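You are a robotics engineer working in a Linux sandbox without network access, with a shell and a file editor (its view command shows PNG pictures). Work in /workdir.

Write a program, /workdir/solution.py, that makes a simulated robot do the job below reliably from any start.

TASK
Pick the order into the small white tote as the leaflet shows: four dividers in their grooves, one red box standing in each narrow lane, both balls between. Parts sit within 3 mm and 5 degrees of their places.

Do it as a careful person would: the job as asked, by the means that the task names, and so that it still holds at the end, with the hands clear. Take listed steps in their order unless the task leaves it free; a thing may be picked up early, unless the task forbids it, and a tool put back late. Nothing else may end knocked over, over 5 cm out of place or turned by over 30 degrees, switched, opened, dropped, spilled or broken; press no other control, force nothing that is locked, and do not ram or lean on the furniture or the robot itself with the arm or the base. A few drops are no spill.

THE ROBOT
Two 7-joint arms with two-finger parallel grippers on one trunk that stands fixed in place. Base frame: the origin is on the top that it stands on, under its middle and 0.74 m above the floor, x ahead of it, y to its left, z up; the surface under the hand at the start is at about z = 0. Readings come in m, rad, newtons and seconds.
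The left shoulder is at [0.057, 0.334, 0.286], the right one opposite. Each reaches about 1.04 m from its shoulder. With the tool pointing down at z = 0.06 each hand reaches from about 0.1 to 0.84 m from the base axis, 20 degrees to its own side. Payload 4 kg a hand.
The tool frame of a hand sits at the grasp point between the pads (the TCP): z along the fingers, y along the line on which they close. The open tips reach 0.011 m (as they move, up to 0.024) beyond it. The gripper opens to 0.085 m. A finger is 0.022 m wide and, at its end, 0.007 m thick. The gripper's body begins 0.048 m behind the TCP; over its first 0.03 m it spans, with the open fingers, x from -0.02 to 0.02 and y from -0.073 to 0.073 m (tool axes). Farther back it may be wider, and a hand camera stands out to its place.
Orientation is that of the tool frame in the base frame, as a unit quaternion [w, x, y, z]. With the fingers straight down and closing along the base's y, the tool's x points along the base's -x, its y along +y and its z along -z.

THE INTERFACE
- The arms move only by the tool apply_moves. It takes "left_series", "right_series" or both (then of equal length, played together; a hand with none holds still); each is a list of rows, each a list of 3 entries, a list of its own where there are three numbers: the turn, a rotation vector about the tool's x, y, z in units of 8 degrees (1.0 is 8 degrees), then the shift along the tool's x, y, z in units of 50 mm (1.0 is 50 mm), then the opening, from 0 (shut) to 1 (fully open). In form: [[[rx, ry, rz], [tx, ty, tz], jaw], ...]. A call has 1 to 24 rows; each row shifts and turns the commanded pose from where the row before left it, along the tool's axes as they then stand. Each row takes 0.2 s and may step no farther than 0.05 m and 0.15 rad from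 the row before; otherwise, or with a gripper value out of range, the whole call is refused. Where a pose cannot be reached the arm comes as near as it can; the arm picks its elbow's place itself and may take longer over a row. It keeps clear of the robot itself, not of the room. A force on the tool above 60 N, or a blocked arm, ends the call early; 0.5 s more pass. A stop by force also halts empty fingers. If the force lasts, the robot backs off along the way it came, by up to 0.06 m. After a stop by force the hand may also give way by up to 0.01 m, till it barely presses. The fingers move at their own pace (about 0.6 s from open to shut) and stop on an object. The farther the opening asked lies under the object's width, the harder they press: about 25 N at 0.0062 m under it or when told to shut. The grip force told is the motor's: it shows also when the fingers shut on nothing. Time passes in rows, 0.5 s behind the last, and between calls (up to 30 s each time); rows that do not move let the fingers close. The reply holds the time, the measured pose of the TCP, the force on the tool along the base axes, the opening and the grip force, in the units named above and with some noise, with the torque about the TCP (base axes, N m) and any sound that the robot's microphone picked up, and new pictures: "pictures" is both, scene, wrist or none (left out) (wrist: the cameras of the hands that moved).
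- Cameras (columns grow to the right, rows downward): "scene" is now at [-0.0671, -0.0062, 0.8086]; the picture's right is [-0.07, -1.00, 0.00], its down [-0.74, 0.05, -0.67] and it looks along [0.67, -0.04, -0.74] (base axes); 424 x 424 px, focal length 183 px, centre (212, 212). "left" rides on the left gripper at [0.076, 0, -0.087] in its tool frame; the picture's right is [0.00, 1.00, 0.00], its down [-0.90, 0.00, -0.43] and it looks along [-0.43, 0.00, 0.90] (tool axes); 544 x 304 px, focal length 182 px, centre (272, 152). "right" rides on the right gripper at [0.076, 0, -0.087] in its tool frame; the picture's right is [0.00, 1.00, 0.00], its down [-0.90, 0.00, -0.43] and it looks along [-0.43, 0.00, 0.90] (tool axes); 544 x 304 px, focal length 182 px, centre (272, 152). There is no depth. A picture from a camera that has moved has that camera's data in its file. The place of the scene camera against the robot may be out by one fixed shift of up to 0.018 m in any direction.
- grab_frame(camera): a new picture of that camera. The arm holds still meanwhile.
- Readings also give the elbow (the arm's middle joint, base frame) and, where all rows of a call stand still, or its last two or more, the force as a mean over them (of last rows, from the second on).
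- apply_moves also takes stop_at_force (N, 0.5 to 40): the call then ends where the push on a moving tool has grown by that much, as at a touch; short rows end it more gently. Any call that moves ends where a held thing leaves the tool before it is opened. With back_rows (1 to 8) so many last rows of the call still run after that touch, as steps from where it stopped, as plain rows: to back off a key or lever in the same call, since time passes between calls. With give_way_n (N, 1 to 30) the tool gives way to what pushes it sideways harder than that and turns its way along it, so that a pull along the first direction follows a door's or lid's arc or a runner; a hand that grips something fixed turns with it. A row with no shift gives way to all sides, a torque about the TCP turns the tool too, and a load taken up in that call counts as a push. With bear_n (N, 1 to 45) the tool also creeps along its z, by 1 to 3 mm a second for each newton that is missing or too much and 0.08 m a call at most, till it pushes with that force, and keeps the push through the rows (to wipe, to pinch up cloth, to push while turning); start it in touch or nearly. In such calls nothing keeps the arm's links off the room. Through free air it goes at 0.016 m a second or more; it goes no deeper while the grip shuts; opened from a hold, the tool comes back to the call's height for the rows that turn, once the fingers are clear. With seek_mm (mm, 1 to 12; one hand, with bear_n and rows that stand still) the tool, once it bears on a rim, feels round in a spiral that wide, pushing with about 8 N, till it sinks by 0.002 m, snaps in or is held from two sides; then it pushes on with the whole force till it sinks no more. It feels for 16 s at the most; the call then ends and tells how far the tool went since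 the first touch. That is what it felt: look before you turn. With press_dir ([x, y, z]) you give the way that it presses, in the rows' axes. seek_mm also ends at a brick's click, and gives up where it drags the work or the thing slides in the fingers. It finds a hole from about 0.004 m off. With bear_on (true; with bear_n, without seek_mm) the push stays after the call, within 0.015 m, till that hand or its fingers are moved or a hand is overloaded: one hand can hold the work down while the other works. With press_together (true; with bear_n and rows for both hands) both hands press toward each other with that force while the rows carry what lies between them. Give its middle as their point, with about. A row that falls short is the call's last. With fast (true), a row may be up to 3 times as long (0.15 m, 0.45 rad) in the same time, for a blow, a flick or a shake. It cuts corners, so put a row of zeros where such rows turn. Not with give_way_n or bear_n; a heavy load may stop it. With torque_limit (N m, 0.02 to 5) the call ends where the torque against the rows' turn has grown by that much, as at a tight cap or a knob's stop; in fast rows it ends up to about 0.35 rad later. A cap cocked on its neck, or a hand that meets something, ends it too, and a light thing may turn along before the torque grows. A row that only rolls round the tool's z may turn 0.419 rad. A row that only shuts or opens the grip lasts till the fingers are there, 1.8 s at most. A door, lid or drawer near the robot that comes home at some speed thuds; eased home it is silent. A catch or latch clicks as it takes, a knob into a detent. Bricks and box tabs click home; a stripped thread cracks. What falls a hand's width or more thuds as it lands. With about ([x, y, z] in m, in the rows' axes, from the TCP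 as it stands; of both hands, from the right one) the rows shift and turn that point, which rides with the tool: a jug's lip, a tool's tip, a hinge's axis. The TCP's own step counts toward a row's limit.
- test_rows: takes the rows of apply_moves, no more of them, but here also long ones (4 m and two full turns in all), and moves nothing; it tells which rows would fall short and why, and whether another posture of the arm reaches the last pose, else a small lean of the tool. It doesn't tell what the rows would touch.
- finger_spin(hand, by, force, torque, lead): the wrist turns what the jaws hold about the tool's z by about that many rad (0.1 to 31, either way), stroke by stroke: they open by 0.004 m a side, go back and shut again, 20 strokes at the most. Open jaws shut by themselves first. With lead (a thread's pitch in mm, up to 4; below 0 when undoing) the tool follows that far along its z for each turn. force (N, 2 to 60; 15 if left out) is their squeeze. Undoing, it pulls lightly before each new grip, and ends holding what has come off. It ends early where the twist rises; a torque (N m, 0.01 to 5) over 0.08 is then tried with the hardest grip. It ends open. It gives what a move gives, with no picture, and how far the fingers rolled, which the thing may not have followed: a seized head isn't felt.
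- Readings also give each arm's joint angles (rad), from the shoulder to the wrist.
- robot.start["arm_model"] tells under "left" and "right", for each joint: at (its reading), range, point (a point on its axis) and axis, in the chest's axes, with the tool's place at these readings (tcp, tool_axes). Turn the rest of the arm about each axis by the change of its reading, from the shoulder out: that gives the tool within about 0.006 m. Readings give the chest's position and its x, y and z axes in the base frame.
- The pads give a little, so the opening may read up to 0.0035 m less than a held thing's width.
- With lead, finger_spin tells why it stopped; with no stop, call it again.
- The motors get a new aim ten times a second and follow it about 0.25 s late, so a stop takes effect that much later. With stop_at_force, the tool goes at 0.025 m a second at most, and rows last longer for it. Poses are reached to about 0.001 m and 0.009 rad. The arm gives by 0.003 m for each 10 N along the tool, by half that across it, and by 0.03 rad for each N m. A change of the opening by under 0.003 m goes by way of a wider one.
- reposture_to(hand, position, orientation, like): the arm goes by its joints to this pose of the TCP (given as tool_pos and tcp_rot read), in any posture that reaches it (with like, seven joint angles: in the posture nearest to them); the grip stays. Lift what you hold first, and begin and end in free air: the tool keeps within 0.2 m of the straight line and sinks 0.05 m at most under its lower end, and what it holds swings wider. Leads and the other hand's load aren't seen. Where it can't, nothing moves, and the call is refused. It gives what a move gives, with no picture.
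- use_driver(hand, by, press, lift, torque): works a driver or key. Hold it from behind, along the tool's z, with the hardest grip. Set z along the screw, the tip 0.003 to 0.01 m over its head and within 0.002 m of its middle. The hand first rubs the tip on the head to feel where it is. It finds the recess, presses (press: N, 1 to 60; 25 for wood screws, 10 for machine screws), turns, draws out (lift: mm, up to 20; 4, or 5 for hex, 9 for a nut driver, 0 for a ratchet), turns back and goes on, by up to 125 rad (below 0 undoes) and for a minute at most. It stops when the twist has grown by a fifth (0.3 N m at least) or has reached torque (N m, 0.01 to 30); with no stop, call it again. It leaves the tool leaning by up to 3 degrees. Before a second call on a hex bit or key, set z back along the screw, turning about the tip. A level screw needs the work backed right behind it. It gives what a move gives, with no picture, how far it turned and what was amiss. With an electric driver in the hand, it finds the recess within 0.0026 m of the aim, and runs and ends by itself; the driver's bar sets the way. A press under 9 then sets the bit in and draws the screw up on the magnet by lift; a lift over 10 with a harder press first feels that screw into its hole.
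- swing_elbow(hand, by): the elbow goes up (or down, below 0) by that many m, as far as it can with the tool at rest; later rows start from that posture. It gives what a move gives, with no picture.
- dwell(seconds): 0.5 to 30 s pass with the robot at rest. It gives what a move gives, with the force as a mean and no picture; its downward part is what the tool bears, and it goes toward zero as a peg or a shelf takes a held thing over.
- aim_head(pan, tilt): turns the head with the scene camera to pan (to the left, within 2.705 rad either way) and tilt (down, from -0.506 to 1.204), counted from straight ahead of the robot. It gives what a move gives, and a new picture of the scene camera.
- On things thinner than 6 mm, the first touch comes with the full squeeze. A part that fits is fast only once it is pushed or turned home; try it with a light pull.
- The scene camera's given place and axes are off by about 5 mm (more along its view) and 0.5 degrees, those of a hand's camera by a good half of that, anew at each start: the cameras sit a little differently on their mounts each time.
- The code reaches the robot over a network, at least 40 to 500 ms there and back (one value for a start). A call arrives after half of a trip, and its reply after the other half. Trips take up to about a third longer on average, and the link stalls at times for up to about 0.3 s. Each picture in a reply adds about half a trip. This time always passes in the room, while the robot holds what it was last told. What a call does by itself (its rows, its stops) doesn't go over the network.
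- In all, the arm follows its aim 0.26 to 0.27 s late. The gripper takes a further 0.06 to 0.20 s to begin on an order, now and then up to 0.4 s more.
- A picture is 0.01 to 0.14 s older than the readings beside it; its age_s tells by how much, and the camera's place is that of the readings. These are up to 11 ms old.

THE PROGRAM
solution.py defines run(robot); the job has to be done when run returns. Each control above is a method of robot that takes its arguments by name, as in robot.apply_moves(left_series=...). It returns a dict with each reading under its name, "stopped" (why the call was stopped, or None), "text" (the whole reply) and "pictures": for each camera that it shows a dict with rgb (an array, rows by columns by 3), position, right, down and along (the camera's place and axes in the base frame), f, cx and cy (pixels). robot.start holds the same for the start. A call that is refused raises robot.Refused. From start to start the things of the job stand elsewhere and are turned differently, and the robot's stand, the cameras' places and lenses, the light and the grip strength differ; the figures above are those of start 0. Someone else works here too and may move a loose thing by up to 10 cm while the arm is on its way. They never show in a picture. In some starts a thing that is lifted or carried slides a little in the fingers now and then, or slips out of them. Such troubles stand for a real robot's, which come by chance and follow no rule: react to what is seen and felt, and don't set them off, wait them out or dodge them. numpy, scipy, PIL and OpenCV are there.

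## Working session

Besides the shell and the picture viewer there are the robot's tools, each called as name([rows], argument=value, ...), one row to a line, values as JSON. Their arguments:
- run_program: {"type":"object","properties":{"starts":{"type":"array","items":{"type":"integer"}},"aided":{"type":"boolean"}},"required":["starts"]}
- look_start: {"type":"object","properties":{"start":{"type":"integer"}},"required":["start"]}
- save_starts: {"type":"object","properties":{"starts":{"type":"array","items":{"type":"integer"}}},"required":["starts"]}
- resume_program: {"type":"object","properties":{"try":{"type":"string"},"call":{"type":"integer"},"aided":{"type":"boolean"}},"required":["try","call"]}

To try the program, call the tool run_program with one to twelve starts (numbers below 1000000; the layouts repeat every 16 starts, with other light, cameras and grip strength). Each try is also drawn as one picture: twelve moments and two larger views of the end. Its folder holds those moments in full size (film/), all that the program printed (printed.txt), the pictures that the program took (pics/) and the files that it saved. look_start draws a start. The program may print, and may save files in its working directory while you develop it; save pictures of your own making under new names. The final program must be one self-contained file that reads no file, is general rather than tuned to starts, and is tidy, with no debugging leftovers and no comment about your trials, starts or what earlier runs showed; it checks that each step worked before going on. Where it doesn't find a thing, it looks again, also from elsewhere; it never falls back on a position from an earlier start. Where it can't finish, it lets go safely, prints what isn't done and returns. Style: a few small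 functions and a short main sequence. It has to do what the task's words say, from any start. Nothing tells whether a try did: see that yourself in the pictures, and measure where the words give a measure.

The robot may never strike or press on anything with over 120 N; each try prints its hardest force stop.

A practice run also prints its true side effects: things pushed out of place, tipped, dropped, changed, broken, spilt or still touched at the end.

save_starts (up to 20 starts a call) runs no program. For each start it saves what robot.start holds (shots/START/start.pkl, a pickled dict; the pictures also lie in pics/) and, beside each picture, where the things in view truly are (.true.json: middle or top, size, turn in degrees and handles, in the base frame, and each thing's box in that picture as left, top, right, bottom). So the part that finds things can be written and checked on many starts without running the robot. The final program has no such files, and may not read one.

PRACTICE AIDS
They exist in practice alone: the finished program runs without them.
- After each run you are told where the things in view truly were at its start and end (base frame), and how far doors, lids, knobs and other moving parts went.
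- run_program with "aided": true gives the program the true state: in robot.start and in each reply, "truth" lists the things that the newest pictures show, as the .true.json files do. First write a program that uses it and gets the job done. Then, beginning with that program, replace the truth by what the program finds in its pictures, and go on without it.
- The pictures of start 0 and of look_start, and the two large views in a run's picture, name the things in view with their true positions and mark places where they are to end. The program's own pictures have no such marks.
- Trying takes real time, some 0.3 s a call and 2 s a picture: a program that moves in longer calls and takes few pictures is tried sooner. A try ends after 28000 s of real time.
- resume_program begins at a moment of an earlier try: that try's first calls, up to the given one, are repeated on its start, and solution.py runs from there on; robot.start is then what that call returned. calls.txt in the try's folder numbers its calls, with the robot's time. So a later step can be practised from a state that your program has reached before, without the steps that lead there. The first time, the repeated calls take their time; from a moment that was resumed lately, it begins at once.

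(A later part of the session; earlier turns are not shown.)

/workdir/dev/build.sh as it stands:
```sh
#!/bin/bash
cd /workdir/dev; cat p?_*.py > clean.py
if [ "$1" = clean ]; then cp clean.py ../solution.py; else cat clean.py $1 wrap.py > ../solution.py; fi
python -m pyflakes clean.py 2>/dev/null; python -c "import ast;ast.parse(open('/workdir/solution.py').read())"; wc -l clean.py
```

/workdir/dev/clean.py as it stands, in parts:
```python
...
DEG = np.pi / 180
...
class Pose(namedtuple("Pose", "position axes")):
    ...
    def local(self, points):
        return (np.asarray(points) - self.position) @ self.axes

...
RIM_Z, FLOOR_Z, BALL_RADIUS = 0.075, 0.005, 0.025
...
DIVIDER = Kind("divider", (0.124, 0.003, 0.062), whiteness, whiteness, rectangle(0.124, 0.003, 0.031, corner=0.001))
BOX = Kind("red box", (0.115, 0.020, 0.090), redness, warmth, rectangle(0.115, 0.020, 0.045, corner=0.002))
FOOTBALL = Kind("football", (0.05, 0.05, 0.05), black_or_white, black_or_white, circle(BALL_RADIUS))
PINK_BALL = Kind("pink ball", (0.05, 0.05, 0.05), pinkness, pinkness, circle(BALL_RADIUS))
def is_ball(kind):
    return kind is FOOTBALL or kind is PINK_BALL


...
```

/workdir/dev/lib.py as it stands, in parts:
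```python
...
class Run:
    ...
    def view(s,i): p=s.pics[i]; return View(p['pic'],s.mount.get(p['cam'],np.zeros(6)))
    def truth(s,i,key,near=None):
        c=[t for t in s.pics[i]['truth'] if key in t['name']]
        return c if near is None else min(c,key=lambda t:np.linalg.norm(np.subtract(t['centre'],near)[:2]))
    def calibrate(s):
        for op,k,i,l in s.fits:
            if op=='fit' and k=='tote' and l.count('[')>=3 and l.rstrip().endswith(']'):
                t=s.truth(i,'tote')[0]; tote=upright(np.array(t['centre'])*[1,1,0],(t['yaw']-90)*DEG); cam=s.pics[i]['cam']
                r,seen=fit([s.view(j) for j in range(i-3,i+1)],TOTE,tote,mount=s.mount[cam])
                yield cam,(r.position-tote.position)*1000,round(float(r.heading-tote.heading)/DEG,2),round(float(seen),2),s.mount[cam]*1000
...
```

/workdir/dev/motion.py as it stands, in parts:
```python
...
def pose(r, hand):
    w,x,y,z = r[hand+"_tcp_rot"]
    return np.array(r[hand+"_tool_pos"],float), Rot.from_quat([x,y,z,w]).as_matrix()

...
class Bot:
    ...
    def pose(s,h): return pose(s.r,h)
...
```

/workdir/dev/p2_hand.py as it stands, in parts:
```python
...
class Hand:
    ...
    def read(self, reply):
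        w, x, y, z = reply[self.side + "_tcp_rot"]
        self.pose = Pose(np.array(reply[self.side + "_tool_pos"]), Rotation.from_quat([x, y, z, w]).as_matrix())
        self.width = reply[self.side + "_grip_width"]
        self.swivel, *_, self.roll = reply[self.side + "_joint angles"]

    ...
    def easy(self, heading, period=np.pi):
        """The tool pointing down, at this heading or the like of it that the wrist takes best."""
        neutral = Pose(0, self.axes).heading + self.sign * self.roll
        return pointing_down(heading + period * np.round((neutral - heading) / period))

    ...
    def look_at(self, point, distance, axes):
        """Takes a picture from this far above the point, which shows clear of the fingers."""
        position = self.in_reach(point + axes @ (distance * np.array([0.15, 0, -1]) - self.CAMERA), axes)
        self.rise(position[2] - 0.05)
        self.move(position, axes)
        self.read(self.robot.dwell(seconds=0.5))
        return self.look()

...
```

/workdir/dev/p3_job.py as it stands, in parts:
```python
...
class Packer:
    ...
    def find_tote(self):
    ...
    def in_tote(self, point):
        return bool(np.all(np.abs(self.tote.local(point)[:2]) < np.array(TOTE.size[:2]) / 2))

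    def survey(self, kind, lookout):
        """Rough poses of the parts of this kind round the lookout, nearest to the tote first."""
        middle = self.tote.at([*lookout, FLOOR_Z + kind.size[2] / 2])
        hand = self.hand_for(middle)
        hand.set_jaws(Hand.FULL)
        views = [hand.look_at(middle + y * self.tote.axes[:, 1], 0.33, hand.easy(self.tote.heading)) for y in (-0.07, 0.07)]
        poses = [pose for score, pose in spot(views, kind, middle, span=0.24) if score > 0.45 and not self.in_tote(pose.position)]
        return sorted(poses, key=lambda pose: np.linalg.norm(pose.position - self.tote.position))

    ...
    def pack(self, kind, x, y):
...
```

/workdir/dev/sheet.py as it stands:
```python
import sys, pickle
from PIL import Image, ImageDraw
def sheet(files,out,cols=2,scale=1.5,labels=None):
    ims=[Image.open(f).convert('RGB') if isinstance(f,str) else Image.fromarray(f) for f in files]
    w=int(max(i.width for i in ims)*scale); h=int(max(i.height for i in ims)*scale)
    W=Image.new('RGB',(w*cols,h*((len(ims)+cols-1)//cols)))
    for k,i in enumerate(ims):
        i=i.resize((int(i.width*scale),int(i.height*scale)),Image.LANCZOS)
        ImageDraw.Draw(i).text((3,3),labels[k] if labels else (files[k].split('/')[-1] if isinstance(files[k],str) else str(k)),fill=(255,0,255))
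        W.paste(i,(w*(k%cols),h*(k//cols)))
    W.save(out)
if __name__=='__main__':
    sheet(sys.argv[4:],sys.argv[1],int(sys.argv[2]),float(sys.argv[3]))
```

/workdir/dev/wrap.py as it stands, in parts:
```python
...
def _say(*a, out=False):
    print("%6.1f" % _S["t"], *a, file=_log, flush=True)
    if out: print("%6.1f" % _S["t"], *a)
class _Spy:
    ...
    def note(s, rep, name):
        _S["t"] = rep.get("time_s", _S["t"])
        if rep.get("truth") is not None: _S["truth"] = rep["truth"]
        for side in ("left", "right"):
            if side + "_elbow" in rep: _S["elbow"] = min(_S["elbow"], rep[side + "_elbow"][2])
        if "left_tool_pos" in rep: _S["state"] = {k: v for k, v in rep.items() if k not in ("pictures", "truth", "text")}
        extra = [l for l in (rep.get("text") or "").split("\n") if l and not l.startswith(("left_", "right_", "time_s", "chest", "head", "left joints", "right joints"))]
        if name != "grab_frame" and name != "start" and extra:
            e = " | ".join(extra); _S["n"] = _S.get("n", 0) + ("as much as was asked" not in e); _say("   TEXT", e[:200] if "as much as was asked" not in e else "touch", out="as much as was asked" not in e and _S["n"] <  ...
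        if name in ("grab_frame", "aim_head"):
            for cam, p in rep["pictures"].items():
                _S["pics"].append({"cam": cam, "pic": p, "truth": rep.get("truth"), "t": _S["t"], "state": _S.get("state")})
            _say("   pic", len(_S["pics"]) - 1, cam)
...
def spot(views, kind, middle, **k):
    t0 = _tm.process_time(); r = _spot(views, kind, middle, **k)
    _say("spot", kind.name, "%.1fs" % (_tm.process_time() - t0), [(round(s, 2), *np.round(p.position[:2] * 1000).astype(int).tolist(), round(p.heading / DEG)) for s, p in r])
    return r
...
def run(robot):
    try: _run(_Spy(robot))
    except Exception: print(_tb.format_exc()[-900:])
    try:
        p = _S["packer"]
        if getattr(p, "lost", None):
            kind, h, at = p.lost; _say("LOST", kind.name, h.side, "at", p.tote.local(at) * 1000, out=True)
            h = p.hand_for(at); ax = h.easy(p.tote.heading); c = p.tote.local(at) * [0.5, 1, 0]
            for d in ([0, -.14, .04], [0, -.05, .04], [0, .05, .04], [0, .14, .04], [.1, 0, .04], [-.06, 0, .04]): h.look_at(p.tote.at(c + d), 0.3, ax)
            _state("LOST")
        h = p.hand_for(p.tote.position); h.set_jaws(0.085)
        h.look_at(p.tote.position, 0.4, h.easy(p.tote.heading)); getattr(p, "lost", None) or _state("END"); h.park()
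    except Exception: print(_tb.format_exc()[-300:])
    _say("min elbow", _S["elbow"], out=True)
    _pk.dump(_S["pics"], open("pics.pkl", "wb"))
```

run_program(starts=[1,2,4,5,7,9,10,11,12,13,14,15], aided=true)

```text
start 1: the program ran to its end; ended at 429 s after 231 calls; force stops 0; side effects: none; picture: runs/012_start1/film.png
truly, at the start (base frame, m): short divider middle [0.44, 0.309, 0.036], turned 90.0 degrees; short divider middle [0.44, 0.351, 0.036], turned 90.0 degrees; short divider middle [0.44, 0.399, 0.036], turned 90.0 degrees; short divider middle [0.44, 0.441, 0.036], turned 90.0 degrees; small red box middle [0.475, -0.273, 0.05], turned 180.0 degrees; small red box middle [0.475, -0.218, 0.05], turned 180.0 degrees; small red box middle [0.475, -0.163, 0.05], turned 180.0 degrees; small red box middle [0.475, -0.108, 0.05], turned 180.0 degrees; toy football middle [0.595, 0.32, 0.029], turned 100.0 degrees; toy ball middle [0.595, 0.41, 0.029], turned 100.0 degrees; leaflet middle [0.197, -0.021, 0.133], turned 100.0 degrees; small order tote middle [0.475, 0.1, 0.038], turned 90.0 degrees
truly, at the end (base frame, m): short divider middle [0.477, 0.028, 0.036], turned 90.0 degrees; short divider middle [0.477, 0.063, 0.036], turned 90.0 degrees; short divider middle [0.475, 0.133, 0.036], turned 90.0 degrees; short divider middle [0.477, 0.168, 0.036], turned 90.0 degrees; small red box middle [0.475, -0.273, 0.05], turned 180.0 degrees; small red box middle [0.479, -0.065, 0.045], turned 180.0 degrees; small red box middle [0.477, 0.152, 0.05], turned 180.0 degrees; small red box middle [0.476, 0.186, 0.05], turned 180.0 degrees; toy football middle [0.595, 0.32, 0.029], turned 100.0 degrees; toy ball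 middle [0.595, 0.41, 0.029], turned 100.0 degrees
 380.1    TEXT heard: thud
Not done: the red box slipped out
 388.6 LOST red box right at [  2.3 -51.8 189.2]
 416.9 LOST di 1 -70 36 y90 t0; di 1 -35 36 y90 t0; di -1 35 36 y90 t0; di 1 70 36 y90 t0; bo -1 -371 50 y180 t90; bo 3 -163 45 y180 t90; bo 1 54 50 y180 t90; bo 0 88 50 y180 t90; fo 119 222 29 y100 t46; ba 119 312 29 y100 t46
 429.2 min elbow 0.5208

start 2: the program ran to its end; ended at 547 s after 314 calls; force stops 0; side effects: none; picture: runs/012_start2/film.png
truly, at the start (base frame, m): short divider middle [0.39, 0.259, 0.036], turned 90.0 degrees; short divider middle [0.39, 0.301, 0.036], turned 90.0 degrees; short divider middle [0.39, 0.349, 0.036], turned 90.0 degrees; short divider middle [0.39, 0.391, 0.036], turned 90.0 degrees; small red box middle [0.425, -0.322, 0.05], turned -180.0 degrees; small red box middle [0.425, -0.267, 0.05], turned -180.0 degrees; small red box middle [0.425, -0.212, 0.05], turned -180.0 degrees; small red box middle [0.425, -0.157, 0.05], turned -180.0 degrees; toy football middle [0.545, 0.27, 0.029], turned 100.0 degrees; toy ball middle [0.545, 0.36, 0.029], turned 100.0 degrees; small order tote middle [0.425, 0.05, 0.038], turned 90.0 degrees; leaflet middle [0.2, -0.04, 0.133], turned 86.0 degrees
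truly, at the end (base frame, m): short divider middle [0.425, -0.022, 0.036], turned 90.0 degrees; short divider middle [0.426, 0.014, 0.036], turned 90.0 degrees; short divider middle [0.425, 0.083, 0.036], turned 90.0 degrees; short divider middle [0.426, 0.119, 0.036], turned 90.0 degrees; small red box middle [0.425, -0.039, 0.05], turned 180.0 degrees; small red box middle [0.425, -0.002, 0.05], turned 180.0 degrees; small red box middle [0.425, 0.103, 0.05], turned 180.0 degrees; small red box middle [0.426, 0.137, 0.05], turned 180.0 degrees; toy football middle [0.455, 0.049, 0.03], turned 100.0 degrees; toy ball middle [0.396, 0.048, 0.03], turned 100.0 degrees
 541.4 END di 0 -71 36 y90 t0; di 1 -35 36 y90 t0; di 0 34 36 y90 t0; di 1 70 36 y90 t0; bo 0 -88 50 y180 t90; bo 0 -51 50 y180 t90; bo 0 54 50 y180 t90; bo 1 88 50 y180 t90; fo 30 0 30 y100 t45; ba -29 -1 30 y100 t46
 547.0 min elbow 0.559

start 4: the program ran to its end; ended at 430 s after 302 calls; force stops 0; side effects: none; picture: runs/012_start4/film.png
truly, at the start (base frame, m): short divider middle [0.44, 0.209, 0.036], turned 90.0 degrees; short divider middle [0.44, 0.251, 0.036], turned 90.0 degrees; short divider middle [0.44, 0.299, 0.036], turned 90.0 degrees; short divider middle [0.44, 0.341, 0.036], turned 90.0 degrees; small red box middle [0.475, -0.372, 0.05], turned -180.0 degrees; small red box middle [0.475, -0.317, 0.05], turned -180.0 degrees; small red box middle [0.475, -0.262, 0.05], turned -180.0 degrees; small red box middle [0.475, -0.207, 0.05], turned -180.0 degrees; toy football middle [0.595, 0.22, 0.029], turned 100.0 degrees; toy ball middle [0.595, 0.31, 0.029], turned 100.0 degrees; leaflet middle [0.21, -0.05, 0.133], turned 93.0 degrees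; small order tote middle [0.475, 0.0, 0.038], turned 90.0 degrees
truly, at the end (base frame, m): short divider middle [0.477, -0.071, 0.036], turned 90.0 degrees; short divider middle [0.476, -0.036, 0.036], turned 90.0 degrees; short divider middle [0.477, 0.034, 0.036], turned 90.0 degrees; small red box middle [0.477, -0.09, 0.05], turned -180.0 degrees; small red box middle [0.476, -0.054, 0.05], turned -180.0 degrees; small red box middle [0.477, 0.051, 0.05], turned 180.0 degrees; small red box middle [0.477, 0.086, 0.05], turned 180.0 degrees; toy football middle [0.507, -0.002, 0.03], turned 100.0 degrees; toy ball middle [0.448, -0.002, 0.03], turned 100.0 degrees
 426.1 END di 0 -69 36 y90 t0; di -1 -34 36 y90 t0; di 0 36 36 y90 t0; di -1 70 36 y90 t0; bo 0 -88 50 y-180 t90; bo -1 -52 50 y-180 t90; bo 0 53 50 y180 t90; bo 0 88 50 y180 t90; fo 30 0 30 y100 t45; ba -29 0 30 y100 t44
 430.1 min elbow 0.5474

start 5: the program ran to its end; ended at 480 s after 312 calls; force stops 0; side effects: none; picture: runs/012_start5/film.png
truly, at the start (base frame, m): short divider middle [0.44, 0.259, 0.036], turned 90.0 degrees; short divider middle [0.44, 0.301, 0.036], turned 90.0 degrees; short divider middle [0.44, 0.349, 0.036], turned 90.0 degrees; short divider middle [0.44, 0.391, 0.036], turned 90.0 degrees; small red box middle [0.475, -0.322, 0.05], turned -180.0 degrees; small red box middle [0.475, -0.267, 0.05], turned -180.0 degrees; small red box middle [0.475, -0.212, 0.05], turned -180.0 degrees; small red box middle [0.475, -0.157, 0.05], turned -180.0 degrees; toy football middle [0.595, 0.27, 0.029], turned 100.0 degrees; toy ball middle [0.595, 0.36, 0.029], turned 100.0 degrees; small order tote middle [0.475, 0.05, 0.038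], turned 90.0 degrees; leaflet middle [0.204, -0.017, 0.133], turned 79.0 degrees
truly, at the end (base frame, m): short divider middle [0.476, -0.02, 0.036], turned 90.0 degrees; short divider middle [0.477, 0.015, 0.036], turned 90.0 degrees; short divider middle [0.478, 0.086, 0.036], turned 90.0 degrees; short divider middle [0.478, 0.12, 0.036], turned 90.0 degrees; small red box middle [0.478, -0.038, 0.05], turned -180.0 degrees; small red box middle [0.477, -0.003, 0.05], turned -180.0 degrees; small red box middle [0.478, 0.104, 0.05], turned -180.0 degrees; small red box middle [0.479, 0.138, 0.05], turned -180.0 degrees; toy football middle [0.507, 0.051, 0.03], turned 100.0 degrees; toy ball middle [0.447, 0.052, 0.03], turned 100.0 degrees
 476.1 END di -1 -70 36 y90 t0; di 0 -35 36 y90 t0; di 1 36 36 y90 t0; di 1 70 36 y90 t0; bo 1 -88 50 y-180 t90; bo 0 -53 50 y-180 t90; bo 1 54 50 y-180 t90; bo 2 88 50 y-180 t90; fo 30 1 30 y100 t44; ba -30 2 30 y100 t46
 480.1 min elbow 0.532

start 7: the program ran to its end; ended at 430 s after 308 calls; force stops 0; side effects: none; picture: runs/012_start7/film.png
truly, at the start (base frame, m): short divider middle [0.44, 0.309, 0.036], turned 90.0 degrees; short divider middle [0.44, 0.351, 0.036], turned 90.0 degrees; short divider middle [0.44, 0.399, 0.036], turned 90.0 degrees; short divider middle [0.44, 0.441, 0.036], turned 90.0 degrees; small red box middle [0.475, -0.272, 0.05], turned -180.0 degrees; small red box middle [0.475, -0.217, 0.05], turned -180.0 degrees; small red box middle [0.475, -0.162, 0.05], turned -180.0 degrees; small red box middle [0.475, -0.107, 0.05], turned -180.0 degrees; toy football middle [0.595, 0.32, 0.029], turned 100.0 degrees; toy ball middle [0.595, 0.41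, 0.029], turned 100.0 degrees; small order tote middle [0.475, 0.1, 0.038], turned 90.0 degrees; leaflet middle [0.22, -0.01, 0.133], turned 87.0 degrees
truly, at the end (base frame, m): short divider middle [0.476, 0.029, 0.036], turned 90.0 degrees; short divider middle [0.476, 0.065, 0.036], turned 90.0 degrees; short divider middle [0.474, 0.134, 0.036], turned 90.0 degrees; short divider middle [0.476, 0.169, 0.036], turned 90.0 degrees; small red box middle [0.475, 0.011, 0.05], turned -180.0 degrees; small red box middle [0.474, 0.047, 0.05], turned 179.0 degrees; small red box middle [0.474, 0.152, 0.05], turned -180.0 degrees; small red box middle [0.476, 0.188, 0.05], turned -180.0 degrees; toy football middle [0.506, 0.098, 0.03], turned 100.0 degrees; toy ball middle [0.446, 0.1, 0.03], turned 100.0 degrees
 427.2 END di 1 -70 36 y90 t0; di 1 -34 36 y90 t0; di -1 35 36 y90 t0; di 1 70 36 y90 t0; bo 0 -88 50 y-180 t90; bo -1 -52 50 y179 t90; bo -1 53 50 y-180 t90; bo 1 89 50 y-180 t90; fo 31 -1 30 y100 t47; ba -29 1 30 y100 t44
 429.8 min elbow 0.5285

start 9: the program ran to its end; ended at 171 s after 111 calls; force stops 0; side effects: none; picture: runs/012_start9/film.png
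truly, at the start (base frame, m): short divider middle [0.44, 0.309, 0.036], turned 90.0 degrees; short divider middle [0.44, 0.351, 0.036], turned 90.0 degrees; short divider middle [0.44, 0.399, 0.036], turned 90.0 degrees; short divider middle [0.44, 0.441, 0.036], turned 90.0 degrees; small red box middle [0.475, -0.273, 0.05], turned 180.0 degrees; small red box middle [0.475, -0.218, 0.05], turned 180.0 degrees; small red box middle [0.475, -0.163, 0.05], turned 180.0 degrees; small red box middle [0.475, -0.108, 0.05], turned 180.0 degrees; toy football middle [0.595, 0.32, 0.029], turned 100.0 degrees; toy ball middle [0.595, 0.41, 0.029], turned 100.0 degrees; leaflet middle [0.215, -0.021, 0.133], turned 108.0 degrees; small order tote middle [0.475, 0.1, 0.038], turned 90.0 degrees
truly, at the end (base frame, m): short divider middle [0.476, 0.031, 0.036], turned 90.0 degrees; short divider middle [0.476, 0.065, 0.036], turned 90.0 degrees; short divider middle [0.44, 0.399, 0.036], turned 90.0 degrees; short divider middle [0.44, 0.441, 0.036], turned 90.0 degrees; small red box middle [0.475, -0.273, 0.05], turned 180.0 degrees; small red box middle [0.475, -0.218, 0.05], turned 180.0 degrees; small red box middle [0.475, -0.163, 0.05], turned 180.0 degrees; small red box middle [0.475, -0.108, 0.05], turned 180.0 degrees; toy football middle [0.595, 0.32, 0.029], turned 98.0 degrees; toy ball middle [0.595, 0.41, 0.029], turned 100.0 degrees
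Not done: the divider cannot be picked up
 167.7 END di 1 -69 36 y90 t0; di 1 -35 36 y90 t0; di -35 299 36 y90 t3; di -35 341 36 y90 t3; bo 0 -373 50 y180 t90; bo 0 -318 50 y180 t90; bo 0 -263 50 y180 t90; bo 0 -208 50 y180 t90; fo 120 220 29 y98 t47; ba 120 310 29 y100 t46
 171.2 min elbow 0.5665

start 10: the program ran to its end; ended at 514 s after 316 calls; force stops 0; side effects: none; picture: runs/012_start10/film.png
truly, at the start (base frame, m): short divider middle [0.44, 0.309, 0.036], turned 90.0 degrees; short divider middle [0.44, 0.351, 0.036], turned 90.0 degrees; short divider middle [0.44, 0.399, 0.036], turned 90.0 degrees; short divider middle [0.44, 0.441, 0.036], turned 90.0 degrees; small red box middle [0.475, -0.272, 0.05], turned -180.0 degrees; small red box middle [0.475, -0.217, 0.05], turned -180.0 degrees; small red box middle [0.475, -0.162, 0.05], turned -180.0 degrees; small red box middle [0.475, -0.107, 0.05], turned -180.0 degrees; toy football middle [0.595, 0.32, 0.029], turned 100.0 degrees; toy ball middle [0.595, 0.41, 0.029], turned 100.0 degrees; small order tote middle [0.475, 0.1, 0.038], turned 90.0 degrees; leaflet middle [0.197, -0.012, 0.133], turned 102.0 degrees
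truly, at the end (base frame, m): short divider middle [0.475, 0.031, 0.036], turned 90.0 degrees; short divider middle [0.476, 0.068, 0.036], turned 90.0 degrees; short divider middle [0.475, 0.138, 0.036], turned 90.0 degrees; short divider middle [0.475, 0.172, 0.036], turned 90.0 degrees; small red box middle [0.473, 0.015, 0.05], turned -180.0 degrees; small red box middle [0.475, 0.052, 0.05], turned -180.0 degrees; small red box middle [0.476, 0.155, 0.05], turned 180.0 degrees; small red box middle [0.476, 0.19, 0.05], turned 180.0 degrees; toy football middle [0.504, 0.102, 0.03], turned 100.0 degrees; toy ball middle [0.446, 0.103, 0.03], turned 100.0 degrees
 510.3 END di 0 -71 36 y90 t0; di 1 -34 36 y90 t0; di 0 36 36 y90 t0; di 0 70 36 y90 t0; bo -2 -87 50 y-180 t90; bo 0 -50 50 y-180 t90; bo 1 53 50 y180 t90; bo 1 88 50 y180 t90; fo 29 0 30 y100 t45; ba -29 1 30 y100 t45
 514.3 min elbow 0.5228

start 11: the program ran to its end; ended at 149 s after 116 calls; force stops 0; side effects: none; picture: runs/012_start11/film.png
truly, at the start (base frame, m): short divider middle [0.44, 0.209, 0.036], turned 90.0 degrees; short divider middle [0.44, 0.251, 0.036], turned 90.0 degrees; short divider middle [0.44, 0.299, 0.036], turned 90.0 degrees; short divider middle [0.44, 0.341, 0.036], turned 90.0 degrees; small red box middle [0.475, -0.373, 0.05], turned 180.0 degrees; small red box middle [0.475, -0.318, 0.05], turned 180.0 degrees; small red box middle [0.475, -0.263, 0.05], turned 180.0 degrees; small red box middle [0.475, -0.208, 0.05], turned 180.0 degrees; toy football middle [0.595, 0.22, 0.029], turned 100.0 degrees; toy ball middle [0.595, 0.31, 0.029], turned 100.0 degrees; small order tote middle [0.475, 0.0, 0.038], turned 90.0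 degrees; leaflet middle [0.212, 0.048, 0.133], turned 85.0 degrees
truly, at the end (base frame, m): short divider middle [0.475, -0.069, 0.036], turned 90.0 degrees; short divider middle [0.475, -0.035, 0.036], turned 90.0 degrees; short divider middle [0.44, 0.299, 0.036], turned 90.0 degrees; short divider middle [0.44, 0.341, 0.036], turned 90.0 degrees; small red box middle [0.475, -0.373, 0.05], turned 180.0 degrees; small red box middle [0.475, -0.318, 0.05], turned 180.0 degrees; small red box middle [0.475, -0.263, 0.05], turned 180.0 degrees; small red box middle [0.475, -0.208, 0.05], turned 180.0 degrees; toy football middle [0.595, 0.22, 0.029], turned 100.0 degrees; toy ball middle [0.595, 0.31, 0.029], turned 100.0 degrees
 116.2    TEXT stopped in row 5 (left hand): the held thing left the tool; the commanded pose is now the measured one
Not done: the divider slipped out
 121.9 LOST divider left at [-35.9 298.1 150.5]
 139.3 LOST di 0 -70 36 y90 t0; di 0 -36 36 y90 t0; di -36 298 36 y90 t3; di -36 340 36 y90 t3; bo 1 -374 50 y180 t90; bo 1 -319 50 y180 t90; bo 1 -264 50 y180 t90; bo 1 -209 50 y180 t90; fo 119 219 29 y100 t46; ba 119 309 29 y100 t46
 148.8 min elbow 0.5498

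start 12: the program ran to its end; ended at 547 s after 315 calls; force stops 0; side effects: none; picture: runs/012_start12/film.png
truly, at the start (base frame, m): short divider middle [0.44, 0.209, 0.036], turned 90.0 degrees; short divider middle [0.44, 0.251, 0.036], turned 90.0 degrees; short divider middle [0.44, 0.299, 0.036], turned 90.0 degrees; short divider middle [0.44, 0.341, 0.036], turned 90.0 degrees; small red box middle [0.475, -0.372, 0.05], turned -180.0 degrees; small red box middle [0.475, -0.317, 0.05], turned -180.0 degrees; small red box middle [0.475, -0.262, 0.05], turned -180.0 degrees; small red box middle [0.475, -0.207, 0.05], turned -180.0 degrees; toy football middle [0.595, 0.22, 0.029], turned 100.0 degrees; toy ball middle [0.595, 0.31, 0.029], turned 100.0 degrees; leaflet middle [0.202, -0.014, 0.133], turned 79.0 degrees; small order tote middle [0.475, 0.0, 0.038], turned 90.0 degrees
truly, at the end (base frame, m): short divider middle [0.475, -0.072, 0.036], turned 90.0 degrees; short divider middle [0.476, -0.037, 0.036], turned 90.0 degrees; short divider middle [0.474, 0.033, 0.036], turned 90.0 degrees; small red box middle [0.475, -0.089, 0.05], turned 180.0 degrees; small red box middle [0.475, -0.055, 0.05], turned 180.0 degrees; small red box middle [0.476, 0.051, 0.05], turned -180.0 degrees; small red box middle [0.475, 0.085, 0.05], turned -180.0 degrees; toy football middle [0.505, -0.003, 0.03], turned 100.0 degrees; toy ball middle [0.446, -0.003, 0.03], turned 100.0 degrees
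 541.6 END di 0 -70 36 y90 t0; di 1 -35 36 y90 t0; di -1 35 36 y90 t0; di 1 70 36 y90 t0; bo 0 -87 50 y180 t90; bo 0 -53 50 y180 t90; bo 1 53 50 y-180 t90; bo 0 87 50 y-180 t90; fo 30 -1 30 y100 t47; ba -29 -1 30 y100 t47
 546.4 min elbow 0.5475

start 13: the program ran to its end; ended at 401 s after 293 calls; force stops 0; side effects: none; picture: runs/012_start13/film.png
truly, at the start (base frame, m): short divider middle [0.44, 0.109, 0.036], turned 90.0 degrees; short divider middle [0.44, 0.151, 0.036], turned 90.0 degrees; short divider middle [0.44, 0.199, 0.036], turned 90.0 degrees; short divider middle [0.44, 0.241, 0.036], turned 90.0 degrees; small red box middle [0.475, -0.472, 0.05], turned -180.0 degrees; small red box middle [0.475, -0.417, 0.05], turned -180.0 degrees; small red box middle [0.475, -0.362, 0.05], turned -180.0 degrees; small red box middle [0.475, -0.307, 0.05], turned -180.0 degrees; toy football middle [0.595, 0.12, 0.029], turned 100.0 degrees; toy ball middle [0.595, 0.21, 0.029], turned 100.0 degrees; leaflet middle [0.224, 0.022, 0.133], turned 89.0 degrees; small order tote middle [0.475, -0.1, 0.038], turned 90.0 degrees
truly, at the end (base frame, m): short divider middle [0.476, -0.17, 0.036], turned 90.0 degrees; short divider middle [0.474, -0.135, 0.036], turned 90.0 degrees; short divider middle [0.474, -0.066, 0.036], turned 90.0 degrees; small red box middle [0.474, -0.188, 0.05], turned 180.0 degrees; small red box middle [0.475, -0.152, 0.05], turned -180.0 degrees; small red box middle [0.475, -0.048, 0.05], turned -180.0 degrees; small red box middle [0.475, -0.012, 0.05], turned -180.0 degrees; toy football middle [0.505, -0.101, 0.03], turned 100.0 degrees; toy ball middle [0.446, -0.101, 0.03], turned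 100.0 degrees
 398.6 END di 1 -70 36 y90 t0; di -1 -35 36 y90 t0; di -1 34 36 y90 t0; di -1 69 36 y90 t0; bo -1 -88 50 y180 t90; bo 0 -52 50 y-180 t90; bo 0 52 50 y-180 t90; bo 0 88 50 y-180 t90; fo 30 -1 30 y100 t46; ba -29 -1 30 y100 t47
 401.1 min elbow 0.5052

start 14: the program ran to its end; ended at 390 s after 295 calls; force stops 0; side effects: none; picture: runs/012_start14/film.png
truly, at the start (base frame, m): short divider middle [0.44, 0.309, 0.036], turned 90.0 degrees; short divider middle [0.44, 0.351, 0.036], turned 90.0 degrees; short divider middle [0.44, 0.399, 0.036], turned 90.0 degrees; short divider middle [0.44, 0.441, 0.036], turned 90.0 degrees; small red box middle [0.475, -0.272, 0.05], turned -180.0 degrees; small red box middle [0.475, -0.217, 0.05], turned -180.0 degrees; small red box middle [0.475, -0.162, 0.05], turned -180.0 degrees; small red box middle [0.475, -0.107, 0.05], turned -180.0 degrees; toy football middle [0.595, 0.32, 0.029], turned 100.0 degrees; toy ball middle [0.595, 0.41, 0.029], turned 100.0 degrees; small order tote middle [0.475, 0.1, 0.038], turned 90.0 degrees; leaflet middle [0.214, 0.011, 0.133], turned 85.0 degrees
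truly, at the end (base frame, m): short divider middle [0.476, 0.03, 0.036], turned 90.0 degrees; short divider middle [0.476, 0.065, 0.036], turned 90.0 degrees; short divider middle [0.475, 0.136, 0.036], turned 90.0 degrees; short divider middle [0.475, 0.171, 0.036], turned 90.0 degrees; small red box middle [0.476, 0.013, 0.05], turned 180.0 degrees; small red box middle [0.475, 0.049, 0.05], turned -180.0 degrees; small red box middle [0.476, 0.152, 0.05], turned -180.0 degrees; small red box middle [0.476, 0.189, 0.05], turned 180.0 degrees; toy football middle [0.595, 0.32, 0.029], turned 100.0 degrees; toy ball middle [0.595, 0.41, 0.029], turned 100.0 degrees
Not done: no football is to be found
 386.3 END di 1 -71 36 y90 t0; di 1 -36 36 y90 t0; di 0 35 36 y90 t0; di 0 70 36 y90 t0; bo 1 -88 50 y180 t90; bo 0 -52 50 y-180 t90; bo 1 51 50 y-180 t90; bo 1 88 50 y180 t90; fo 120 219 29 y100 t46; ba 120 309 29 y100 t46
 389.5 min elbow 0.5273

start 15: the program ran to its end; ended at 125 s after 87 calls; force stops 0; side effects: none; picture: runs/012_start15/film.png
truly, at the start (base frame, m): short divider middle [0.44, 0.109, 0.036], turned 90.0 degrees; short divider middle [0.44, 0.151, 0.036], turned 90.0 degrees; short divider middle [0.44, 0.199, 0.036], turned 90.0 degrees; short divider middle [0.44, 0.241, 0.036], turned 90.0 degrees; small red box middle [0.475, -0.473, 0.05], turned 180.0 degrees; small red box middle [0.475, -0.418, 0.05], turned 180.0 degrees; small red box middle [0.475, -0.363, 0.05], turned 180.0 degrees; small red box middle [0.475, -0.308, 0.05], turned 180.0 degrees; toy football middle [0.595, 0.12, 0.029], turned 100.0 degrees; toy ball middle [0.595, 0.21, 0.029], turned 100.0 degrees; leaflet middle [0.208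, 0.03, 0.133], turned 80.0 degrees; small order tote middle [0.475, -0.1, 0.038], turned 90.0 degrees
truly, at the end (base frame, m): short divider middle [0.44, 0.109, 0.036], turned 90.0 degrees; short divider middle [0.44, 0.151, 0.036], turned 90.0 degrees; short divider middle [0.44, 0.199, 0.036], turned 90.0 degrees; short divider middle [0.44, 0.241, 0.036], turned 90.0 degrees; small red box middle [0.475, -0.473, 0.05], turned 180.0 degrees; small red box middle [0.475, -0.418, 0.05], turned 180.0 degrees; small red box middle [0.475, -0.363, 0.05], turned 180.0 degrees; small red box middle [0.475, -0.308, 0.05], turned 180.0 degrees; toy football middle [0.595, 0.12, 0.029], turned 100.0 degrees; toy ball middle [0.595, 0.21, 0.029], turned 100.0 degrees
Not done: the divider cannot be picked up
 121.6 END di -35 209 36 y90 t3; di -35 251 36 y90 t3; di -35 299 36 y90 t3; di -35 341 36 y90 t3; bo 0 -373 50 y180 t90; bo 0 -318 50 y180 t90; bo 0 -263 50 y180 t90; bo 0 -208 50 y180 t90; fo 120 220 29 y100 t46; ba 120 310 29 y100 t46
 124.9 min elbow 0.5724
```

```bash
cd /workdir; f(){ sed -E 's/ +/ /g; s/moved \[[^]]*\]//' | cut -c1-170; }; echo == 15; grep -A11 -m1 "fit divider" runs/012_start15/log.txt | f; echo == 9; grep -B1 -A9 "fit divider" runs/012_start9/log.txt | tail -11 | f; echo == 14; grep -E "(spot|fit) football" runs/012_start14/log.txt | f; echo == 1;  grep -B7 -A2 "thud" runs/012_start1/log.txt | f; echo == 11;  grep -B3 -A2 "left the tool" runs/012_start11/log.txt | f; grep -h -E "(spot|fit) football" runs/012_start{2,4,5,7,10,12,13}/log.txt | f | cut -c1-110
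```

```text
== 15
 78.9 fit divider [392.4 -44. 36. ] 90.23 seen 0.50  err [ -47.6 -153. 0. ] yaw 0.2 tilt 3
 80.5 r [391.5 -62.6 179.8] err [-0.1 0. -0.1] w 23.4 j7 0.42 F [ 0.5 -0.3 -0.2] 
 81.9 r [392.4 -44. 100.9] err [ 0.2 0.6 -1.7] w 23.4 j7 0.30 F [ 0.8 -0.1 -0.4] 
 82.7 r [392.4 -44. 100.9] err [ 0.2 -0.1 1.1] w 23.4 j7 0.30 F [-0.8 0. -0.4] 
 83.5 r [392.4 -44. 100.9] err [0.1 0.3 0.2] w 23.4 j7 0.30 F [ 0.9 0. -0.4] 
 84.6 TEXT touch
 84.6 r [392.4 -44. 59.9] err [ 0.1 0.5 38.9] w 23.4 j7 0.30 F [-0.3 0.2 0.9] 5
 85.4 r [392.5 -43.5 98.8] err [0. 0. 0.] w 23.4 j7 0.30 F [ 0.1 -0.5 0.9] 
 86.2 r [392.5 -43.5 100.9] err [-0.1 0. 0.1] w 23.4 j7 0.30 F [-0.1 0.1 0. ] 
 87.1 r [392.4 -43.5 130. ] err [0.1 0.8 0.3] w 23.4 j7 0.34 F [0.6 0. 0.4] 
 88.1 r [392.5 -63. 180. ] err [-1.7 -0.5 0.5] w 23.4 j7 0.43 F [-0.1 -0.8 0.2] 
 89.2 pic 11 right
== 9
 150.7 pic 13 left
 150.7 fit divider [568.9 348.2 36. ] 90.25 seen 0.60  err [128.9 -50.8 0. ] yaw 0.3 tilt 3
 152.0 l [569. 367.8 179.3] err [0. 0. 0.1] w 23.3 j7 1.29 F [ 0.6 -0.4 -0.6] 
 153.2 l [568.9 348.2 100.9] err [-0.5 -0.3 0.3] w 23.3 j7 1.19 F [-0.1 0. 0.3] 
 155.6 TEXT touch
 155.6 l [568.9 348.2 59.9] err [0.2 0.6 8.8] w 23.3 j7 1.17 F [-0.7 0.5 0.2] 5
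 156.5 l [569.1 348.8 68.7] err [ 0.3 -1.1 0. ] w 23.3 j7 1.17 F [-0.3 0.7 0.9] 
 157.3 l [569.4 347.7 100.9] err [-0.5 -0.2 0.5] w 23.3 j7 1.19 F [-0.4 -0.4 1. ] 
 159.2 l [568.9 347.5 310. ] err [-0.1 -0.4 -0.5] w 23.3 j7 1.34 F [0.2 0.1 0.7] 
 162.5 l [450. 450. 350.] err [0.2 1.6 0.8] w 23.3 j7 0.22 F [ 0.8 -0.5 -1.2] 
 163.9 l [450.2 451.6 350.8] err [ 0.3 -0.2 -0.4] w 85.3 j7 0.21 F [-0.3 0.5 0. ] 
== 14
 315.1 spot football 0.3s [(0.44, 596, 318, 0), (0.29, 535, 167, 0), (0.29, 388, 168, 0), (0.29, 314, 189, 0), (0.23, 424, 204, 0), (0.19, 532, 245, 0)]
 324.8 spot football 0.2s [(0.29, 306, -16, 0), (0.26, 440, -13, 0), (0.25, 539, 36, 0), (0.25, 389, 36, 0), (0.21, 525, -39, 0), (0.2, 300, -177, 0)]
 337.5 spot football 0.3s [(0.33, 593, 321, 0), (0.3, 538, 201, 0), (0.27, 544, 153, 0), (0.21, 434, 245, 0), (0.19, 536, 245, 0), (0.18, 437, 207, 0)]
 348.8 spot football 0.3s [(0.3, 543, 32, 0), (0.25, 443, -15, 0), (0.23, 543, -15, 0), (0.13, 545, 68, 0), (0.12, 503, -13, 0), (0.11, 386, -21, 0)]
 360.7 spot football 0.3s [(0.34, 540, 3, 0), (0.32, 543, 192, 0), (0.29, 600, 312, 0), (0.28, 540, 68, 0), (0.25, 542, 125, 0), (0.25, 431, 312, 0)]
 367.7 spot football 0.3s [(0.3, 601, 317, 0), (0.12, 551, 341, 0), (0.09, 437, 344, 0), (0.08, 601, 281, 0), (0.07, 430, 306, 0), (0.06, 565, 303, 0)]
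 377.4 spot football 0.3s [(0.28, 301, -172, 0), (0.19, 259, -202, 0), (0.18, 496, -112, 0), (0.15, 456, -87, 0), (0.14, 459, -123, 0), (0.14, 310, -81, 0)]
== 1
 366.4 fit red box [ 473.7 -217.5 50. ] 0.23 seen 1.00  err [-1.3 0.5 -0. ] yaw 0.2 tilt 90
 368.7 r [ 457.1 -222.2 207.4] err [0. 0. 0.] w 39.6 j7 -0.05 F [-0.1 -0.4 0.1] 
 370.4 r [ 473.7 -217.5 128.8] err [-2.6 -0.9 -0.7] w 39.6 j7 0.02 F [ 0.2 0.6 -0.5] 
 371.6 r [ 473.7 -217.5 128.8] err [0. 0.4 0.7] w 39.6 j7 0.02 F [-0.4 -0.1 0.4] 
 373.7 r [ 473.7 -217.5 99.8] err [0. 0.4 0. ] w 39.6 j7 0.04 F [ 0.3 -0.1 0.9] 5
 375.5 r [ 473.7 -217.1 99.8] err [ 0.1 0. -0.7] w 19.5 j7 0.04 F [ 0.7 -0.2 0.1] 
 377.5 r [ 473.8 -217.1 189.1] err [ 0.2 -0.5 0.4] w 19.5 j7 -0.04 F [-0.4 -0.3 -1.7] 
 380.1 TEXT heard: thud
 380.1 r [475.2 45.9 189.1] err [2.2 0.7 0.1] w 7.7 j7 -0.53 F [-0.4 -0.3 0. ] 
 381.9 r [477.4 46.6 189.2] err [-0.3 0.2 0.4] w 85.2 j7 -0.53 F [ 0.4 0.3 -0.5] 
== 11
 112.3 l [439.5 299.7 59.9] err [ 0.9 -1.2 1.2] w 22.9 j7 -0.16 F [0.4 0. 0. ] 5
 113.1 l [439.5 299.7 59.9] err [-0.3 -0.3 0.5] w 22.9 j7 -0.16 F [ 0. -0.2 0.6] 5
 114.2 l [439.2 299.4 60.4] err [ 0.1 -0.7 -0.2] w 3.2 j7 -0.16 F [ 0.2 -2.7 0.5] 
 116.2 TEXT stopped in row 5 (left hand): the held thing left the tool; the commanded pose is now the measured one
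 116.2 l [439.3 298.7 150.2] err [ 0.3 -0.4 0.3] w 0.0 j7 -0.13 F [-0.6 0.3 -0.5] 
 117.6 l [439.6 298.3 150.5] err [0.1 0. 0. ] w 84.7 j7 -0.13 F [-0.1 0.2 -0.1] 
 443.9 spot football 0.3s [(0.58, 546, 272, 0), (0.32, 289, 140, 0), (0.31, 372, 159, 0), (0.29, 484, 122, 0),
 453.0 fit football [543.5 270.8 28.5] 0.00 seen 0.59  err [-1.5 0.8 -0.5] yaw -10.0 tilt 46
 350.7 spot football 0.2s [(0.7, 597, 221, 0), (0.37, 297, 57, 0), (0.3, 392, 69, 0), (0.29, 537, 74, 0), (0.2
 356.6 fit football [595.5 220.4 28.7] 0.00 seen 0.58  err [ 0.5 0.4 -0.3] yaw -10.0 tilt 46
 379.9 spot football 0.3s [(0.46, 597, 273, 0), (0.35, 321, 150, 0), (0.34, 392, 121, 0), (0.31, 536, 123, 0),
 386.9 fit football [594. 271.1 28.6] 0.00 seen 0.64  err [-1. 1.1 -0.4] yaw -10.0 tilt 46
 348.1 spot football 0.3s [(0.71, 596, 320, 0), (0.38, 429, 207, 0), (0.37, 323, 176, 0), (0.35, 390, 168, 0),
 353.8 fit football [595. 320.7 27.2] 0.00 seen 0.68  err [ 0. 0.7 -1.8] yaw -10.0 tilt 46
 419.7 spot football 0.2s [(0.64, 594, 321, 0), (0.38, 420, 209, 0), (0.27, 534, 168, 0), (0.27, 390, 171, 0),
 426.9 fit football [594.3 320.6 27.4] 0.00 seen 0.67  err [-0.7 0.6 -1.6] yaw -10.0 tilt 46
 438.1 spot football 0.3s [(0.78, 596, 219, 0), (0.36, 425, 104, 0), (0.33, 389, 69, 0), (0.31, 534, 72, 0), (
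 447.5 fit football [595.1 219.8 28.1] 0.00 seen 0.68  err [ 0.1 -0.2 -0.9] yaw -10.0 tilt 46
 320.3 spot football 0.3s [(0.48, 596, 118, 0), (0.35, 425, 7, 0), (0.34, 314, -22, 0), (0.31, 389, -34, 0), (
 327.2 fit football [593.9 120.6 25.7] 0.00 seen 0.56  err [-1.1 0.6 -3.3] yaw -10.0 tilt 46
```

```bash
cd /workdir/dev
cat > t_spot.py <<'E'
from lib import *
KEY={'divider':(DIVIDER,'divider'),'red box':(BOX,'red box'),'football':(FOOTBALL,'football'),'pink ball':(PINK_BALL,'toy ball')}
k=sys.argv[1]; kind,key=KEY[k]; depths=[float(d) for d in sys.argv[2].split(',')]
for name in sorted(glob.glob('/workdir/runs/01[12]_*')):
    r=Run(name.split('/')[-1]); list(r.calibrate())
    for op,kk,i,l in [f for f in r.fits if f[0]=='spot' and f[1]==k][:2]:
        T=r.truth(i,key); mid=np.mean([r.view(j).camera.position for j in(i-1,i)],axis=0)-[.05,0,0]; mid[2]=FLOOR_Z+kind.size[2]/2
        o=[]
        for d in depths:
            f=spot([r.view(i-1),r.view(i)],kind,mid,span=.24,depth=d)
            good=[s for s,p in f if any(np.linalg.norm((p.position-t['centre'])[:2])<.012 for t in T)]
            o.append('%s | %.2f'%(' '.join('%.2f'%s for s in good),max([s for s,p in f if s not in good]+[0])))
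        print(r.name,'   '.join(o))
E
python t_spot.py football 0.002,0.004,0.006,0.008; grep -h "fit divider" ../runs/012*/log.txt | sed -E 's/.*seen ([0-9.]+).*err \[(.*)\].*/\1 \2/' | sort | awk '{printf "%s(%.0f,%.0f) ",$1,$2,$3}'; grep -h "spot divider" ../runs/012*/log.txt | sed -E 's/.*s \[//; s/\(([0-9.]+),[^)]*\)/\1/g'
```

```text
011_start0 0.60 | 0.37   0.85 | 0.48   0.85 | 0.63   0.88 | 0.70
011_start3 0.80 | 0.42   0.91 | 0.55   0.94 | 0.63   0.94 | 0.65
011_start6 0.69 | 0.47   0.89 | 0.54   0.91 | 0.57   0.93 | 0.56
012_start10 0.63 | 0.37   0.89 | 0.46   0.91 | 0.44   0.95 | 0.47
012_start12 0.74 | 0.37   0.87 | 0.52   0.91 | 0.65   0.91 | 0.69
012_start13 0.51 | 0.34   0.79 | 0.54   0.79 | 0.67   0.89 | 0.73
012_start14 0.42 | 0.30   0.71 | 0.44   0.74 | 0.54   0.83 | 0.63
012_start14  | 0.30    | 0.45    | 0.59    | 0.70
012_start2 0.58 | 0.32   0.79 | 0.51   0.84 | 0.57   0.89 | 0.61
012_start4 0.69 | 0.35   0.87 | 0.52   0.90 | 0.63   0.93 | 0.76
012_start5 0.46 | 0.34   0.70 | 0.49   0.72 | 0.63   0.83 | 0.68
012_start7 0.74 | 0.38   0.94 | 0.59   0.91 | 0.75   0.95 | 0.83
0.00(-85,-122) 0.16(-73,-39) 0.18(-73,-39) 0.22(-142,-103) 0.22(-71,-38) 0.26(-81,-40) 0.49(-47,-153) 0.49(-48,-152) 0.50(-47,-152) 0.50(-48,-153) 0.53(129,-52) 0.54(129,-52) 0.60(129,-51) 0.60(129,-51) 0.63(-1,-1) 0.71(-0,-2) 0.71(-1,-1) 0.75(-1,0) 0.79(0,-2) 0.79(0,2) 0.82(-0,-2) 0.82(-0,-1) 0.82(-0,-1) 0.82(-0,-2) 0.82(-1,-0) 0.82(-1,2) 0.84(0,-2) 0.84(-0,2) 0.84(-1,2) 0.85(-0,2) 0.85(-0,-3) 0.85(-0,1) 0.87(-0,-2) 0.87(-1,-2) 0.87(1,1) 0.90(-0,1) 0.90(-1,2) 0.90(0,2) 0.91(-1,1) 0.93(0,-2) 0.93(-1,-1) 0.93(0,2) 0.94(-0,-2) 0.94(-2,2) 0.96(-1,2) 0.96(-1,3) 0.96(0,1) 0.97(-0,3) 0.97(-0,-3) 0.97(1,2) 0.99(-0,1) 0.99(-1,2) 1.00(-0,-1) 1.00(-1,-2) 1.00(-2,-2) 1.0, 1.0, 1.0, 0.99, 0.6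, 0.48]
0.99, 0.99, 0.95, 0.92, 0.59, 0.5]
1.0, 1.0, 0.99, 0.97, 0.5, 0.46]
1.0, 1.0, 0.99, 0.94, 0.56, 0.49]
0.99, 0.95, 0.94, 0.93, 0.7, 0.52]
0.94, 0.91, 0.89, 0.86, 0.49, 0.44]
1.0, 0.99, 0.99, 0.98, 0.59, 0.55]
1.0, 0.99, 0.99, 0.97, 0.52, 0.45]
1.0, 1.0, 0.99, 0.98, 0.49, 0.45]
0.94, 0.94, 0.93, 0.88, 0.49, 0.44]
1.0, 1.0, 1.0, 0.99, 0.47, 0.47]
1.0, 1.0, 0.99, 0.98, 0.48, 0.44]
```

```bash
cd /workdir/dev; python - <<'E'
s=open('p3_job.py').read()
s=s.replace("poses = [pose for score, pose in spot(views, kind, middle, span=0.24) if score > 0.45 and not self.in_tote(pose.position)]",
"""found = spot(views, kind, middle, span=0.24, depth=0.004 if is_ball(kind) else 0.002)
        poses = [pose for score, pose in found if score > (0.78 if kind is DIVIDER else 0.62) and not self.in_tote(pose.position)]""")
open('p3_job.py','w').write(s)
E
cat > inject0.py <<'E'


# ======== development only: let parts go on purpose to see how they land ========
_D = {"f": None}
_rows = Hand.rows
def _drop_rows(s, position, axes, step):
    rows = _rows(s, position, axes, step)
    if _D["f"] is not None and s.held_width and np.linalg.norm((position - s.pose.position)[:2]) > 0.08:
        lo, hi = _D["f"]; tote = _S["packer"].tote; y0, y1 = tote.local(s.pose.position)[1], tote.local(position)[1]
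        y = np.sign(y0) * _D["rng"].uniform(max(lo, np.sign(y0) * y1), min(hi, abs(y0)))
        k = int(np.clip((y - y0) / (y1 - y0) * len(rows) - 0.3, 0, len(rows) - 1))
        for r in rows[k:]: r[2] = (s.held_width + 0.008) / 0.085
        _D["f"] = None; _D["dropped"] = True; _D["y"] = y
    return rows
Hand.rows = _drop_rows
_mv = Hand.move
def _drop_move(s, *a, **k):
    r = _mv(s, *a, **k)
    if _D.pop("dropped", False): s.held_width = None; raise Slipped
    return r
Hand.move = _drop_move
def run(robot):
    p = Packer(robot); p.find_tote()
    rng = _D["rng"] = np.random.default_rng(int(sum(robot.start["left_joint angles"]) * 1e4) % 9973)
    def drop(kind, x, y, zone):
        _D["f"] = zone
        try: p.pack(kind, x, y)
        except Failed as e:
            if not getattr(p, "lost", None): print(e); return
            kind, h, at = p.lost; p.lost = None
            ax = h.easy(p.tote.heading); c = np.array([0, _D["y"], 0])
            for d in ([0, -.12, .04], [0, 0, .04], [0, .12, .04], [.1, 0, .04], [-.06, 0, .04]): h.look_at(p.tote.at(c + d), 0.28, ax)
            key = {"pink ball": "toy ball"}.get(kind.name, kind.name); o = []
            for t in _S["truth"]:
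                q = p.tote.local(t["centre"]) * 1000
                if key in t["name"]: o.append("%d %d %d y%d t%d" % (*q, t["yaw"] - p.tote.heading / DEG, t["tilt"]))
            _say("DROP", kind.name, "at %d:" % (_D["y"] * 1000), "; ".join(o), out=True)
    full = int(robot.start["right_tool_pos"][0] * 1e4) % 2
    grooves, lanes = (-0.07, -0.035, 0.035, 0.07), (0.0875, 0.0525, -0.0525, -0.0875)
    try:
        if full:
            for y in grooves: p.pack(DIVIDER, 0, y)
            k = rng.integers(4)
            for y in lanes[:k]: p.pack(BOX, 0, y)
            drop(BOX, 0, lanes[k], (-1, 0.15))
            drop(FOOTBALL, 0.029, 0, (-1, 0.14)); drop(PINK_BALL, -0.029, 0, (0.1, 1))
        else:
            k = rng.integers(3)
            for y in grooves[:k]: p.pack(DIVIDER, 0, y)
            drop(DIVIDER, 0, grooves[k], (-1, 0.13)); drop(DIVIDER, 0, 0.07, (0.13, 1))
            drop(BOX, 0, 0.0875, (0.13, 1)); drop(BOX, 0, 0.0875, (0.15, 1))
    except Failed as e: print(e)
E
sed -i 's/getattr(p, "lost", None) or _state("END")/getattr(p, "lost", None) or "_D" in globals() or _state("END")/; s/out="as much as was asked" not in e and _S\["n"\] < 4/out="as much as was asked" not in e and "thud" not in e and _S["n"] < 4/' wrap.py; ./build.sh inject0.py
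```

```text
538 clean.py
```

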